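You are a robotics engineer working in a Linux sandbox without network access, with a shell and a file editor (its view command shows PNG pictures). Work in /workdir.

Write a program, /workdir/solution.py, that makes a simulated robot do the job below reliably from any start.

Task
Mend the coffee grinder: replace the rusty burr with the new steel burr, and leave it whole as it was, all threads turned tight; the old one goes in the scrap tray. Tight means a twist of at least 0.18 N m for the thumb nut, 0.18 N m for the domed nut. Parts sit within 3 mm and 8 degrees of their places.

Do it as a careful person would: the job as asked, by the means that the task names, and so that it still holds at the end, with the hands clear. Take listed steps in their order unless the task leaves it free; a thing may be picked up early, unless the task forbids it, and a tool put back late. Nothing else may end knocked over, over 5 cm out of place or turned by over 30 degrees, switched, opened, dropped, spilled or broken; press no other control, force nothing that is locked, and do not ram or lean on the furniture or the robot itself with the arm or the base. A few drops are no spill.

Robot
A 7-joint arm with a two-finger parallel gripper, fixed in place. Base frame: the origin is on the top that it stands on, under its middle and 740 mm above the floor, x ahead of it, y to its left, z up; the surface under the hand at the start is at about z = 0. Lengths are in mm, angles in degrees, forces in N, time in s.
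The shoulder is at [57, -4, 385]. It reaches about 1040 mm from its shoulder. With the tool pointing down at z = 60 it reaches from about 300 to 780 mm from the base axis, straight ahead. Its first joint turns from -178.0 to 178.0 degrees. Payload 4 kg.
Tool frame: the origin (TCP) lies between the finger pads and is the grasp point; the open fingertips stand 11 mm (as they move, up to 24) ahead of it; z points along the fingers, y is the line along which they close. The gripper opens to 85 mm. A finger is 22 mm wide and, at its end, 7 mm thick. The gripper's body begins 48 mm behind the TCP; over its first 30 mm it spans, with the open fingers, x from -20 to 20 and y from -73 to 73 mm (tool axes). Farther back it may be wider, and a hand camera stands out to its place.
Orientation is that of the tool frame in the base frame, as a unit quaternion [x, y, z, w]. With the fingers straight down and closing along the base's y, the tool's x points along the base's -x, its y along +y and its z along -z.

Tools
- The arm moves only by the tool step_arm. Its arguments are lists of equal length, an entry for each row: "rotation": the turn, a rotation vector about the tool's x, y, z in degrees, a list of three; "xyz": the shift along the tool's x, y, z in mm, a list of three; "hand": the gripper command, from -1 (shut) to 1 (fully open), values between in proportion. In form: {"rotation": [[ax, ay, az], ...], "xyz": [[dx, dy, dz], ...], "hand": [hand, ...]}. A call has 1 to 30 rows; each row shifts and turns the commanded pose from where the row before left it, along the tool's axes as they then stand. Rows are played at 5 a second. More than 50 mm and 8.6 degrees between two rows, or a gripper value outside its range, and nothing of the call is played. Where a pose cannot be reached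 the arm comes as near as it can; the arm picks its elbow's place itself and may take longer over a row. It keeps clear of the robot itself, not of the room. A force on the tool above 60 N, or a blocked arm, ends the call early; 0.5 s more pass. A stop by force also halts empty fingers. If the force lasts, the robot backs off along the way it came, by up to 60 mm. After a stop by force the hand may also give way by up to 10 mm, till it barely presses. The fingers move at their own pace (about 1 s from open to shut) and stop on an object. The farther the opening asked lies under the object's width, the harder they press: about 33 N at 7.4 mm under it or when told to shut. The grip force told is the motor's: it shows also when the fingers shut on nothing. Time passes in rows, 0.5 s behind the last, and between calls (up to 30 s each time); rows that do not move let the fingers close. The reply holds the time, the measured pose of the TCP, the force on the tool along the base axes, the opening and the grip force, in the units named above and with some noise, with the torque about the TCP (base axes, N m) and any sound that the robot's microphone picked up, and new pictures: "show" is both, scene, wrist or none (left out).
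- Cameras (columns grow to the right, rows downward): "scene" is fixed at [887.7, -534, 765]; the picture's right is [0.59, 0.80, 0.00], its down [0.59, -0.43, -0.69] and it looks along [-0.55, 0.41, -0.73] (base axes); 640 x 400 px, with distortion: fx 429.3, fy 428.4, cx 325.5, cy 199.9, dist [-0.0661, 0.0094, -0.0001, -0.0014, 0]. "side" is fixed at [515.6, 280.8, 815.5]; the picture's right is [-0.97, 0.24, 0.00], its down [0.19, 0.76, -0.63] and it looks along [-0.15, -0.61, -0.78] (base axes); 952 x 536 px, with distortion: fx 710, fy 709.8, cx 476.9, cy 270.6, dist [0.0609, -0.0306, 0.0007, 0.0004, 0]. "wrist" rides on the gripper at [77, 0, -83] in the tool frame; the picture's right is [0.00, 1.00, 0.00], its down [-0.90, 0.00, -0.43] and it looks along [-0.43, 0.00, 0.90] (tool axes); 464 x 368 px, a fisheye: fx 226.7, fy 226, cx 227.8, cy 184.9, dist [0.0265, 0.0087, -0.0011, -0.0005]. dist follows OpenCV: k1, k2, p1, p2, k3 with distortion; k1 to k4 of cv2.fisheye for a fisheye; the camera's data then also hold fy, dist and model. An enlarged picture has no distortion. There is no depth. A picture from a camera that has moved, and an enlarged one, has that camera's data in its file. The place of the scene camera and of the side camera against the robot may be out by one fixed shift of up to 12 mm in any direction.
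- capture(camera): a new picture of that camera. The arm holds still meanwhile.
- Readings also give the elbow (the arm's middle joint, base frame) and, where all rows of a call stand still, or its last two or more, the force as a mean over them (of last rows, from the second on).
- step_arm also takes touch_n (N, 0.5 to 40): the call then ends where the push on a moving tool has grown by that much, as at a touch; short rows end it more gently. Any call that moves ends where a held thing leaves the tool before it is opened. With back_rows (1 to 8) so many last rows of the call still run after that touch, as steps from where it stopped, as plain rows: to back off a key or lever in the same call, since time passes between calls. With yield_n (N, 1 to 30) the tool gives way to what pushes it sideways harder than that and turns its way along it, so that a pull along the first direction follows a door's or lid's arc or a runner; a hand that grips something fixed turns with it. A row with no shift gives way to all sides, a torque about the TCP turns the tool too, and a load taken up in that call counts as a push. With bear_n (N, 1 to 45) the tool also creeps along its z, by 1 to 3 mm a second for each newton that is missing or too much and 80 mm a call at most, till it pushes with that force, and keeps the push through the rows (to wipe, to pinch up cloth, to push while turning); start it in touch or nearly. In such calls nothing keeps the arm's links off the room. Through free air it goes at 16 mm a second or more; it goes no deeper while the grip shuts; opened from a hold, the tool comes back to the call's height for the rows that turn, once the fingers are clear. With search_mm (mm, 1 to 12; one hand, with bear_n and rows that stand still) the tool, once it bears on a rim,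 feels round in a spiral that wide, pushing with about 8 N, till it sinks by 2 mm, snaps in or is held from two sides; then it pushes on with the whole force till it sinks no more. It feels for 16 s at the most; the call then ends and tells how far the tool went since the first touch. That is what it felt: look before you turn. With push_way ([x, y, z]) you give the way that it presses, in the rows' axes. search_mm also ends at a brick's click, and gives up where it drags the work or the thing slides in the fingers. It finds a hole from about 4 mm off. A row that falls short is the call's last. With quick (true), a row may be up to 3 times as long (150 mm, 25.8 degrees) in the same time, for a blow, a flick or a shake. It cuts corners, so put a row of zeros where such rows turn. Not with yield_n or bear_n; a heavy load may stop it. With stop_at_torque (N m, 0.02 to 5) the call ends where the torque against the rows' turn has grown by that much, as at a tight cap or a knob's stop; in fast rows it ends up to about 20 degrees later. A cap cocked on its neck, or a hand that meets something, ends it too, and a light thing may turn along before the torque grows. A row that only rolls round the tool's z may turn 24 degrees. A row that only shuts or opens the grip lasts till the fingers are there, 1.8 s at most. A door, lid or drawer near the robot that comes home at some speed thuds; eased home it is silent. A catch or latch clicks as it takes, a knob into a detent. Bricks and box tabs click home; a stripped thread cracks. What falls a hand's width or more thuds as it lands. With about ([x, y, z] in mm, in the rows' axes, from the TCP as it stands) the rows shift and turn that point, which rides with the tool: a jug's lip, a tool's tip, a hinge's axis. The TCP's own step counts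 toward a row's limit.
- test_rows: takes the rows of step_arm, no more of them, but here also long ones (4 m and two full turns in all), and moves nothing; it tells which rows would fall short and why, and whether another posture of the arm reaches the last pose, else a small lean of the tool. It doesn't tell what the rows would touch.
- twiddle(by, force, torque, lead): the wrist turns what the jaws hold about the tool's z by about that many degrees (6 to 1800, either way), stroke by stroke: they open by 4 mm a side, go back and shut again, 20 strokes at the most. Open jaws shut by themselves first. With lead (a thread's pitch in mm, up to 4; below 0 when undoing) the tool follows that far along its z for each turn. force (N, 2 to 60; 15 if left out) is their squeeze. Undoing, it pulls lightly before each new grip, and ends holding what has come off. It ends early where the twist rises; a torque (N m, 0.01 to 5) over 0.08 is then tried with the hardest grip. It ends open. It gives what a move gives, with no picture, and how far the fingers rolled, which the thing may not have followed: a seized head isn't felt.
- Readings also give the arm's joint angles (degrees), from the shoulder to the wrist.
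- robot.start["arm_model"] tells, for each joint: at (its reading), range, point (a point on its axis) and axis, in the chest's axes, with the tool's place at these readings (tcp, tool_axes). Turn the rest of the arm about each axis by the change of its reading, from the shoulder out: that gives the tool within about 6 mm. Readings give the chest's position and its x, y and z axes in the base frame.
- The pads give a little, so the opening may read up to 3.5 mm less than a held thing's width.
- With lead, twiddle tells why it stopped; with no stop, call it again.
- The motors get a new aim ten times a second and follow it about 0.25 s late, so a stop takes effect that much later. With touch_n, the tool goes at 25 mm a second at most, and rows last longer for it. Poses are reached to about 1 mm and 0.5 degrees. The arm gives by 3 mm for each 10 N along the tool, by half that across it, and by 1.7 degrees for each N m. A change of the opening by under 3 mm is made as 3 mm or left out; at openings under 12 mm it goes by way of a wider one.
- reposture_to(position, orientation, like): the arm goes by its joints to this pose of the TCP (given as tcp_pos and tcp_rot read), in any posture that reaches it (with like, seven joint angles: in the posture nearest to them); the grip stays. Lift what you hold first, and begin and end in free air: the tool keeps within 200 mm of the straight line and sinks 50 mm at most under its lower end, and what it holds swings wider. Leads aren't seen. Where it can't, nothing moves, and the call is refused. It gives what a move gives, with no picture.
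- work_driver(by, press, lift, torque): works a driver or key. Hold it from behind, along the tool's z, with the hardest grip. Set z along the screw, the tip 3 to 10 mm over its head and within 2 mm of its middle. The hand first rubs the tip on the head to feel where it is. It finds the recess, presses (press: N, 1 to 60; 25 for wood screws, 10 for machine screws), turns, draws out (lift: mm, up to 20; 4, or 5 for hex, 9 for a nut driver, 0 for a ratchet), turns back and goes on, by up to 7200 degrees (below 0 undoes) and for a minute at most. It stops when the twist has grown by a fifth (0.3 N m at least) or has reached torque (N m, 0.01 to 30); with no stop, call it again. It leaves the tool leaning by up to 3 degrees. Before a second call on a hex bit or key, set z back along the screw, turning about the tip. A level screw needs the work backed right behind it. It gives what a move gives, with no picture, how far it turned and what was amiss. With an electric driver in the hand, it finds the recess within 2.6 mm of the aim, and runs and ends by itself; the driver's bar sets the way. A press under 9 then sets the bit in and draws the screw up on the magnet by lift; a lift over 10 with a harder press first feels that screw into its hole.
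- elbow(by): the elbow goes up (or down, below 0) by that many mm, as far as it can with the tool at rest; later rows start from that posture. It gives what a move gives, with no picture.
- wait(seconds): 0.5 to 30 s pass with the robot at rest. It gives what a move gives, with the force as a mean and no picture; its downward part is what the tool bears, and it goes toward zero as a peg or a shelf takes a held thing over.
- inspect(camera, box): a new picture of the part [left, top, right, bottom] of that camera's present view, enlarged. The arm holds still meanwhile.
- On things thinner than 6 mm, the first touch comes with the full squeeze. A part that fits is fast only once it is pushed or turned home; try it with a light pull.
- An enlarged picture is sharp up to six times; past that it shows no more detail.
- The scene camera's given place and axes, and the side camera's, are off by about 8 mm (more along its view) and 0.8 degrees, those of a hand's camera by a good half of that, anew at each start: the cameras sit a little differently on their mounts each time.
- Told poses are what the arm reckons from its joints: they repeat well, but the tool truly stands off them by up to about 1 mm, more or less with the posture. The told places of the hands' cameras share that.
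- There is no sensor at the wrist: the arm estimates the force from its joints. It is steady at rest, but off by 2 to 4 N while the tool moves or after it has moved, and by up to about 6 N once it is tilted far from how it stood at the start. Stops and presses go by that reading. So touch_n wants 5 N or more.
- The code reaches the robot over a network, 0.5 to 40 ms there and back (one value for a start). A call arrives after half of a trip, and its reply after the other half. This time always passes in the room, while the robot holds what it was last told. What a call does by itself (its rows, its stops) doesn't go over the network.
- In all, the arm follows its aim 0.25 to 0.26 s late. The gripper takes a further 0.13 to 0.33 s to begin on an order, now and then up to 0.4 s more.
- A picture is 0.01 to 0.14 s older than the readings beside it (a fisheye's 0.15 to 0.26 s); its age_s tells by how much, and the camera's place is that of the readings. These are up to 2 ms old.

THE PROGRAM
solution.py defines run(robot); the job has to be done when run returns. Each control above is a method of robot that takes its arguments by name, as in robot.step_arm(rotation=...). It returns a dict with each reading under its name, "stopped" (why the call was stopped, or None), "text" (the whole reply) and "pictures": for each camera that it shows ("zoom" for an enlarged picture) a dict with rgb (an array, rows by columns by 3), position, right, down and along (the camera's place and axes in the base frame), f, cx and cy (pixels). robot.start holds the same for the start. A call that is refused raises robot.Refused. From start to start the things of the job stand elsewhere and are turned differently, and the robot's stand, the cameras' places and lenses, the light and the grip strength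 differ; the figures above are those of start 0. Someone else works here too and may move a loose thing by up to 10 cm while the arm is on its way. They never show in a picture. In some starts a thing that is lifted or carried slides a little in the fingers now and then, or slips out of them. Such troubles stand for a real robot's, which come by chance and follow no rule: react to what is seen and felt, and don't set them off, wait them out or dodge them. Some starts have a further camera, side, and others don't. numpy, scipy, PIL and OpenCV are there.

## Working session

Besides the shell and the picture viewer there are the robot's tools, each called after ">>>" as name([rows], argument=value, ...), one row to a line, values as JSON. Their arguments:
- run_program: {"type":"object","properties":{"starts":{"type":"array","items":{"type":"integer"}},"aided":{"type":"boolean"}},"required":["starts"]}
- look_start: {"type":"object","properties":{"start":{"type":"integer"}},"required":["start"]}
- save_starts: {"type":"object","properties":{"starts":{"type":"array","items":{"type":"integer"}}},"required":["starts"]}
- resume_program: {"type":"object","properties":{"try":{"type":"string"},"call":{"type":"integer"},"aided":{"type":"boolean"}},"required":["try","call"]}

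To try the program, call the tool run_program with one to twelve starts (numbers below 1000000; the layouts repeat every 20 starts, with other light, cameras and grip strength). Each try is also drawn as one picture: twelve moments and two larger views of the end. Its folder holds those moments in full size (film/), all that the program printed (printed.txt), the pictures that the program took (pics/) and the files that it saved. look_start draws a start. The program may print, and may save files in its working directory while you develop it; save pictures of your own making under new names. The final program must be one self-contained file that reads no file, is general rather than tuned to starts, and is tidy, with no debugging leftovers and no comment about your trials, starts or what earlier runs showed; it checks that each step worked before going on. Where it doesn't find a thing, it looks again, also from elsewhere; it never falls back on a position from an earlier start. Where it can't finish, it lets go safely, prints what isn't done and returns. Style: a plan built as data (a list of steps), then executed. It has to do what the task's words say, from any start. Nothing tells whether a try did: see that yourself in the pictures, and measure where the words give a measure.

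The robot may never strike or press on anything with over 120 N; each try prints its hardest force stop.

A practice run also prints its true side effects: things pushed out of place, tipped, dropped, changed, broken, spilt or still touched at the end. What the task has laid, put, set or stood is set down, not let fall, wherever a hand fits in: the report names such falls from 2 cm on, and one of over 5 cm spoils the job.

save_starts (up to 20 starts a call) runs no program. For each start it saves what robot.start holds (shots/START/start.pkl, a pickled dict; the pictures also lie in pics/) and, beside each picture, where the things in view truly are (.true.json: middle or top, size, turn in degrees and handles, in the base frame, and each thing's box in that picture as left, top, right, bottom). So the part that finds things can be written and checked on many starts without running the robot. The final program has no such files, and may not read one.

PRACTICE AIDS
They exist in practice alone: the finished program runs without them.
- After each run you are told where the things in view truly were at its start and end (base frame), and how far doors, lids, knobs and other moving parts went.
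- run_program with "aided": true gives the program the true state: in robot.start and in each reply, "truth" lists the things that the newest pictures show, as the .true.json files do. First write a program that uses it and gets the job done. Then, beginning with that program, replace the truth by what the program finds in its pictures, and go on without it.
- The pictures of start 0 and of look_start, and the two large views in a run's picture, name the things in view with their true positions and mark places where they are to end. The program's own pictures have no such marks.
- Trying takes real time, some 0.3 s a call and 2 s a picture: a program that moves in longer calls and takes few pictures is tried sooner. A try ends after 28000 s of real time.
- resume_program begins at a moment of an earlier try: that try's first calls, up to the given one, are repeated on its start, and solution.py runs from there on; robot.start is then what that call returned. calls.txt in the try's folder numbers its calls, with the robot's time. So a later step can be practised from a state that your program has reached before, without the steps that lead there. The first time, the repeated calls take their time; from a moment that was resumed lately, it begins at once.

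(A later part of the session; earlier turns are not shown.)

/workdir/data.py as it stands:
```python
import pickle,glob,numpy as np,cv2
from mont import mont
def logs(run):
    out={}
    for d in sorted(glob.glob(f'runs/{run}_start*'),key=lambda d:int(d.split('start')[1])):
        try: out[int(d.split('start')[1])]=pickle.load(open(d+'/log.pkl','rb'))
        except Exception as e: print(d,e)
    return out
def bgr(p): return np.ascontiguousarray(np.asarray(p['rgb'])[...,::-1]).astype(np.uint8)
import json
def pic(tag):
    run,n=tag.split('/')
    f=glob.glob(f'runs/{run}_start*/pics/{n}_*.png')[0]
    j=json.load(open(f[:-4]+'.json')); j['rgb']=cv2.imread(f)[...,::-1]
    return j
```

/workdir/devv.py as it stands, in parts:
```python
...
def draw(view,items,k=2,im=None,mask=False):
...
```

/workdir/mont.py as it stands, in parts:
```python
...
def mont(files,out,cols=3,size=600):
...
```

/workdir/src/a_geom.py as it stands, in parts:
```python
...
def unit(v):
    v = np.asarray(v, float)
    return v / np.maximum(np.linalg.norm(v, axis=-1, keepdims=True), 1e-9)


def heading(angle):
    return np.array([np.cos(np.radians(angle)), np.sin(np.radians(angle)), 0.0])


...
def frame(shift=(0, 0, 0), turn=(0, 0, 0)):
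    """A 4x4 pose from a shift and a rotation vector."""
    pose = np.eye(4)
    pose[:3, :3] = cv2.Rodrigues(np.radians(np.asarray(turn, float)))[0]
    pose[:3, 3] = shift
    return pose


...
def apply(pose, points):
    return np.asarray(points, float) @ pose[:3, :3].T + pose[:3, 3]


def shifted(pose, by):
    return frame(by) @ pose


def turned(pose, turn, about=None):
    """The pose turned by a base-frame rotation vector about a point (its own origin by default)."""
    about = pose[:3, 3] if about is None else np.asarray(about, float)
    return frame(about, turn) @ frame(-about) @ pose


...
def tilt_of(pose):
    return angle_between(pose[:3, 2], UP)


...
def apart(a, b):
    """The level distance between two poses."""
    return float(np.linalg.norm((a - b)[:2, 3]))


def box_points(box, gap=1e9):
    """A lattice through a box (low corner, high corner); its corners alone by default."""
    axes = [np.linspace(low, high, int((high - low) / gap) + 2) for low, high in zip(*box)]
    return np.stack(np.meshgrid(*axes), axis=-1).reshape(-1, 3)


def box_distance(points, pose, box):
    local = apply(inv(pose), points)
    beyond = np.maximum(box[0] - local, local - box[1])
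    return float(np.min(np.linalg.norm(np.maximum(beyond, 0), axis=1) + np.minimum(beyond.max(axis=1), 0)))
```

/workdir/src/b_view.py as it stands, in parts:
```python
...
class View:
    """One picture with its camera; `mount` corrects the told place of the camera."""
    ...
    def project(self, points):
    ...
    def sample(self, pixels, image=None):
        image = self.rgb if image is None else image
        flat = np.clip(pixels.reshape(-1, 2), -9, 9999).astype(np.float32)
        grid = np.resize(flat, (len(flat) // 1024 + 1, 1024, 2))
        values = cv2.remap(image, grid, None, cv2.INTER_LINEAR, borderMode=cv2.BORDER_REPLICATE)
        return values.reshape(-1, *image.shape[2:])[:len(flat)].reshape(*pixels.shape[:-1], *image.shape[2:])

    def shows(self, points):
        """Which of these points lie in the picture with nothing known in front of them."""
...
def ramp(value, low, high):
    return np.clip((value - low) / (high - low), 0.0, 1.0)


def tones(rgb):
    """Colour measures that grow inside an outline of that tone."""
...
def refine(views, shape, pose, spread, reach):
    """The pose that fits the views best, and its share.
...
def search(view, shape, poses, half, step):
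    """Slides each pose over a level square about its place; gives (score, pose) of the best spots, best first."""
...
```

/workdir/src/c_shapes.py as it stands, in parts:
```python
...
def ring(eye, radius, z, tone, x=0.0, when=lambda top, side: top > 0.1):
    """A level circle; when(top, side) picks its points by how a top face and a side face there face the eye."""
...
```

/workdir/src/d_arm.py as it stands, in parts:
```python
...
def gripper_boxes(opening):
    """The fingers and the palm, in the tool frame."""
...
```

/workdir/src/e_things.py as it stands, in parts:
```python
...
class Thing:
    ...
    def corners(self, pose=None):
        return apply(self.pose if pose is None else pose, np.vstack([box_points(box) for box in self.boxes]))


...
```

```bash
cd /workdir; ls src; cat > src/f_sight.py <<'E'
# ---------------------------------------------------------------- seeing

GOOD_FIT = 0.5


def level_grid(centre, half, step):
    line = np.arange(-half, half + 0.1, step)
    return np.stack(np.meshgrid(line, line, [0.0]), axis=-1)[:, :, 0] + centre


def blue_spots(views):
    """Places that look like the grinder's blue bowl, the likeliest first."""
    grid = level_grid(85 * UP, 900, 6)
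    blue = sum(ramp(tones(view.sample(view.project(grid)))["blue"], 0.1, 0.28) * view.shows(grid) for view in views)
    score = cv2.GaussianBlur(blue, (0, 0), 5) - cv2.GaussianBlur(blue, (0, 0), 12)
    spots = []
    while len(spots) < 3 and score.max() > 0.01:
        spots.append(grid[np.unravel_index(score.argmax(), score.shape)] * [1, 1, 0])
        score[np.linalg.norm((grid - spots[-1])[..., :2], axis=-1) < 120] = 0
    return spots


class Sight:
    """Finds the things with the hand's camera and keeps their poses up to date."""

    def __init__(self, arm, things):
        self.arm, self.things, self.grinder = arm, things, things["grinder"]
        self.parts = [thing for thing in things.values() if isinstance(thing, Part)]
        self.lens = View(arm.robot.start["pictures"]["wrist"])
        self.on_tool = inv(arm.pose) @ self.lens.told
        self.mount = np.eye(4)

    def shoot(self, points=None):
        """A picture, enlarged about these points if there are any."""
        if points is None:
            return View(self.arm.robot.capture(camera="wrist")["pictures"]["wrist"], self.mount)
        self.lens.pose = self.arm.pose @ self.on_tool @ self.mount
        size = np.array(self.lens.rgb.shape[1::-1])
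        pixels = np.clip(self.lens.project(points), 0, size)
        half = int(np.clip(np.ptp(pixels, axis=0).max() / 2 + 8, 39, 125))
        centre = np.clip((pixels.min(axis=0) + pixels.max(axis=0)) // 2, half, size - half).astype(int)
        box = [*(centre - half).tolist(), *(centre + half).tolist()]
        return View(self.arm.robot.inspect(camera="wrist", box=box)["pictures"]["zoom"], self.mount)

    def follow(self):
        """Carries the parts along with the grinder or the hand."""
        for part in self.parts:
            if part.hold is not None:
                part.pose = self.arm.pose @ part.hold
            elif part.mounted and self.grinder.pose is not None:
                part.pose = self.grinder.pose @ part.seat

    def solids(self, *but):
        self.follow()
        return [solid for thing in self.things.values() if thing not in but for solid in thing.solids()]

    def masked(self, view, *but):
        """The view, told what else stands in its way."""
        view.blocks = self.solids(*but) + [(self.arm.pose, box) for box in gripper_boxes(self.arm.opening)]
        return view

    def calibrate(self, with_grinder=False):
        """Finds how the camera really sits, from the open finger pads and, once it is known, the grinder."""
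        tool, first = self.arm.pose, self.mount
        pads = self.shoot(apply(tool, box_points(((-11, -55, -30), (11, 55, 14)))))
        views = [self.masked(self.shoot(self.grinder.corners()), self.grinder)] if with_grinder else []

        def grinder_at(x):
            return self.grinder.pose @ frame(x[6:9], x[9] * UP)

        def scene(x):
            for view in [pads, *views]:
                view.pose = view.told @ first @ frame(x[:3], x[3:6])
            return [(pads, open_pads_shape, tool)] + [(view, grinder_shape, grinder_at(x)) for view in views]

        spread, reach = ([1.5] * 3 + [0.6] * 3 + [2, 2, 2, 1], 12) if with_grinder else ([5] * 3 + [0.6] * 3, 44)
        x, share = fit(scene, spread, reach, rounds=9)
        if share < 0.65:
            return False
        self.mount = first @ frame(x[:3], x[3:6])
        if with_grinder:
            self.grinder.pose = grinder_at(x)
        return True

    def see_grinder(self, view=None, reach=7):
        view = self.masked(view or self.shoot(self.grinder.corners()), self.grinder)
        pose, share = refine([view], grinder_shape, self.grinder.pose, (3, 3, 0.5, 0, 0, 2), reach)
        if share > GOOD_FIT:
            self.grinder.pose = pose
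            self.follow()
        return share > GOOD_FIT

    def see(self, thing, earlier=None, reach=8):
        """Measures a loose thing near where it should be; `earlier` gathers the views of one approach."""
        views = [] if earlier is None else earlier
        views.append(self.masked(self.shoot(thing.corners()), thing))
        tilt = 2.0 * (tilt_of(thing.pose) > 1)
        spread = (3, 3, 1.0, tilt, tilt, 0 if getattr(thing, "is_round", False) else 3)
        pose, share = refine(views[-1:], thing.shape, thing.pose, spread, reach)
        if share > GOOD_FIT:
            both, joint_share = refine(views, thing.shape, pose, spread, 2)
            thing.pose = both if joint_share > 0.8 * share else pose
        return share > GOOD_FIT

    def see_held(self, part):
        """Measures how the part sits in the fingers now."""
        self.follow()
        view = self.masked(self.shoot(part.corners()), part)
        spread = (0.1, 0.2, 4, 0, 0, 0) if part.is_round else (0.5, 0.2, 4, 0, 2, 0.3)
        pose, share = refine([view], part.shape, part.pose, spread, 9)
        if share > 0.35:
            part.hold = inv(self.arm.pose) @ pose
        return share > 0.35

    def rests(self, thing):
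        """The ways in which a thing may lie about, as poses over the origin."""
        floor = frame((self.grinder.pose[2, 3] + FELT_Z) * UP)
        if not isinstance(thing, Part):
            return [floor @ frame(turn=yaw * UP) for yaw in range(0, 180, 10)]
        if thing.is_round:
            return [floor]
        lift = 11 * np.sin(np.radians(thing.rest_pitch))
        return [floor @ frame(lift * UP, yaw * UP) @ frame(turn=(0, thing.rest_pitch, 0))
                for yaw in range(0, 360 if thing.rest_pitch else 180, 6)]

    def scan(self, thing, centre):
        """Looks for a loose thing all round a place, from where the hand is."""
        view = self.shoot()
        cells = level_grid(centre * [1, 1, 0], 240, 80).reshape(-1, 3)
        rests = self.rests(thing)
        found = search(view, thing.shape, [shifted(rest, cell) for cell in cells for rest in rests], 40,
                       2 if len(rests) == 1 else 4)
        others, tried, best = self.solids(thing), [], (GOOD_FIT + 0.1, None)
        for _, pose in found:
            middle = thing.corners(pose).mean(axis=0)[None]
            if any(box_distance(middle, *solid) < 0 for solid in others) or any(apart(pose, p) < 8 for p in tried):
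                continue
            tried.append(pose)
            pose, share = self.examine(thing, pose)
            best = max(best, (share, pose), key=lambda item: item[0])
            if share > 0.8 or len(tried) == 4:
                break
        if best[1] is not None:
            thing.pose = best[1]
        return best[1] is not None

    def examine(self, thing, pose):
        """The best fit near a guessed pose, leaning if that is clearly better than standing straight."""
        view = self.masked(self.shoot(thing.corners(pose)), thing)
        is_round = getattr(thing, "is_round", False)
        pose, share = refine([view], thing.shape, pose, (4, 4, 4, 0, 0, 0 if is_round else 4), 8)
        leans = [np.zeros(3)] + [22 * heading(way) for way in range(0, 360, 60) if is_round and share < 0.8]
        top = apply(pose, thing.boxes[-1][1][2] * UP)
        leaning = [refine([view], thing.shape, turned(pose, lean, top), (4, 4, 4, 8, 8, 0 if is_round else 2), 6)
                   for lean in leans]
        return max([(pose, share)] + [(p, s - 0.08) for p, s in leaning if tilt_of(p) > 4], key=lambda item: item[1])

    def scan_grinder(self, centre):
        """Looks for the grinder round a place; of its two like-looking turns it keeps the one nearer the last."""
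        view, last = self.shoot(), self.grinder.pose
        turns = [frame(centre, yaw * UP) for yaw in range(0, 180, 5)]
        for _, pose in search(view, grinder_shape, turns, 120, 4)[:3]:
            if last is not None and pose[:3, 0] @ last[:3, 0] < 0:
                pose = turned(pose, 180 * UP)
            self.grinder.pose = pose
            if self.see_grinder(reach=10) and self.see_grinder():
                return True
        self.grinder.pose = last
        return False

    def see_mounted(self, part, view=None, reach=5):
        """How a part stands against its seat, as a pose in the seat's frame; None if it doesn't show there."""
        seat = self.grinder.pose @ part.seat
        view = self.masked(view or self.shoot(part.corners(seat)), part)
        spread = (0.1, 0.1, 4, 0, 0, 0) if part.is_round else (0.7, 0.7, 2, 0, 0, 4)
        pose, share = refine([view], part.shape, seat, spread, reach)
        return (inv(seat) @ pose, share) if share > 0.4 else (None, share)

    def bare_felt(self, view, felt):
        """Gives a test of whether points of the board show, and show nothing but felt."""
        blurred = cv2.GaussianBlur(self.masked(view).rgb, (0, 0), 1.5)

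        def test(points):
            colour = view.sample(view.project(points), blurred)
            hue = np.linalg.norm(unit(colour) - unit(felt), axis=-1)
            light = colour.sum(axis=-1) / felt.sum()
            return view.shows(points), (hue < 0.06) & (light > 0.55) & (light < 1.5)
        return test
E
cat > t9.py <<'E'
from devv import *
import time
np.set_printoptions(linewidth=200,suppress=True)
L=logs('007'); M4=pickle.load(open('M4.pkl','rb')); M3,GG=pickle.load(open('M3.pkl','rb'))
def tool(r): return frame(r['tcp_pos'],Rot.from_quat(r['tcp_rot']).as_rotvec(degrees=True))
ims=[];X=[]
for s in L:
    for e in L[s]:
        if e['tag']=='burr':
            v=View(e['pic'],M4[s]); t=[x for x in (e['truth'] or []) if 'steel' in x['name']]
            if not t: continue
            t=t[0]; p=frame(np.array(t['centre'])-[0,0,21])
            if t['tilt']>3: continue
            def S(r,z): return frame([0,0,z])@np.diag([r,r,1,1])
            def sc(x):
                P=p@frame([x[0],x[1],0])
                return [(v,lambda e:[ring(e,11,0,'light')],P@S(1+x[2]/11,42)),(v,lambda e:[ring(e,6,0,'dark')],P@S(1+x[3]/6,42)),
                   (v,lambda e:[ring(e,18.5,0,'any',when=lambda t,s:s>-.1)],P@S(1+x[4]/18.5,x[5])),
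                   (v,lambda e:[ring(e,11,0,'any',when=lambda t,s:s>.1)],P@S(1,22+x[6]))]
            x,q=fit(sc,[2,2,.5,.5,1,2,2],14); X.append([*x,q]); print(s,t['centre'],x.round(2),round(q,2))
            if s in (1,3,16): ims.append(draw(v,[(a,b) for _,a,b in sc(x)]))
            break
print(np.median(X,0).round(2))
for s in (1,3,16):
    e=[e for e in L[s] if e['tag']=='held'][0]; v=View(e['pic'],M4[s]); T=tool(e['r'])
    v.blocks=[(T,b) for b in gripper_boxes(e['r']['opening'])]
    p,q=refine([v],burr_shape,T@frame([0,0,52],[180,0,0]),(2,.3,4,0,0,0),9); print((inv(T)@p)[:3,3].round(2),q)
    ims.append(draw(v,[(burr_shape,p)],mask=True))
mont(ims,'v/a.png',3,620)
E
python3 t9.py
```

```text
a_geom.py
b_view.py
c_shapes.py
d_arm.py
e_things.py
1 [741.0, -225.0, 30.0] [-0.84  0.54  0.03  0.02  0.95 -1.8   1.5 ] 0.86
2 [506.0, -93.0, 30.0] [ 0.16 -0.01  0.06  0.1   1.11  0.61  0.85] 0.9
3 [479.0, 151.0, 30.0] [-0.07 -0.56  0.06  0.03  1.34 -1.39  1.04] 0.85
4 [538.0, -187.0, 30.0] [-0.09 -0.27  0.05  0.11  1.15  0.22  0.81] 0.86
5 [358.0, 326.0, 30.0] [-0.21 -0.06  0.06  0.09  1.03  0.34  0.98] 0.87
8 [250.0, -259.0, 30.0] [-1.13 -0.36  0.01  0.06  0.99  0.94  1.33] 0.88
10 [1.0, -268.0, 30.0] [0.67 0.15 0.04 0.09 1.13 0.33 0.9 ] 0.87
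14 [498.0, -182.0, 30.0] [-0.6  -0.07  0.05  0.1   1.11  0.42  0.88] 0.84
16 [300.0, -31.0, 30.0] [-0.46 -0.33  0.08  0.13  1.11  0.19  0.78] 0.99
17 [285.0, -208.0, 30.0] [-0.8   0.37  0.02  0.1   1.05  0.59  1.03] 0.87
19 [222.0, -219.0, 30.0] [-0.24 -0.02  0.06  0.09  1.13  0.45  0.8 ] 0.9
[-0.24 -0.06  0.05  0.09  1.11  0.34  0.9   0.87]
[-2.18  0.76 53.48] 0.5231964588165283
[ 0.09  0.25 55.84] 0.5619935989379883
[-0.92  0.3  53.01] 0.55441814661026
```

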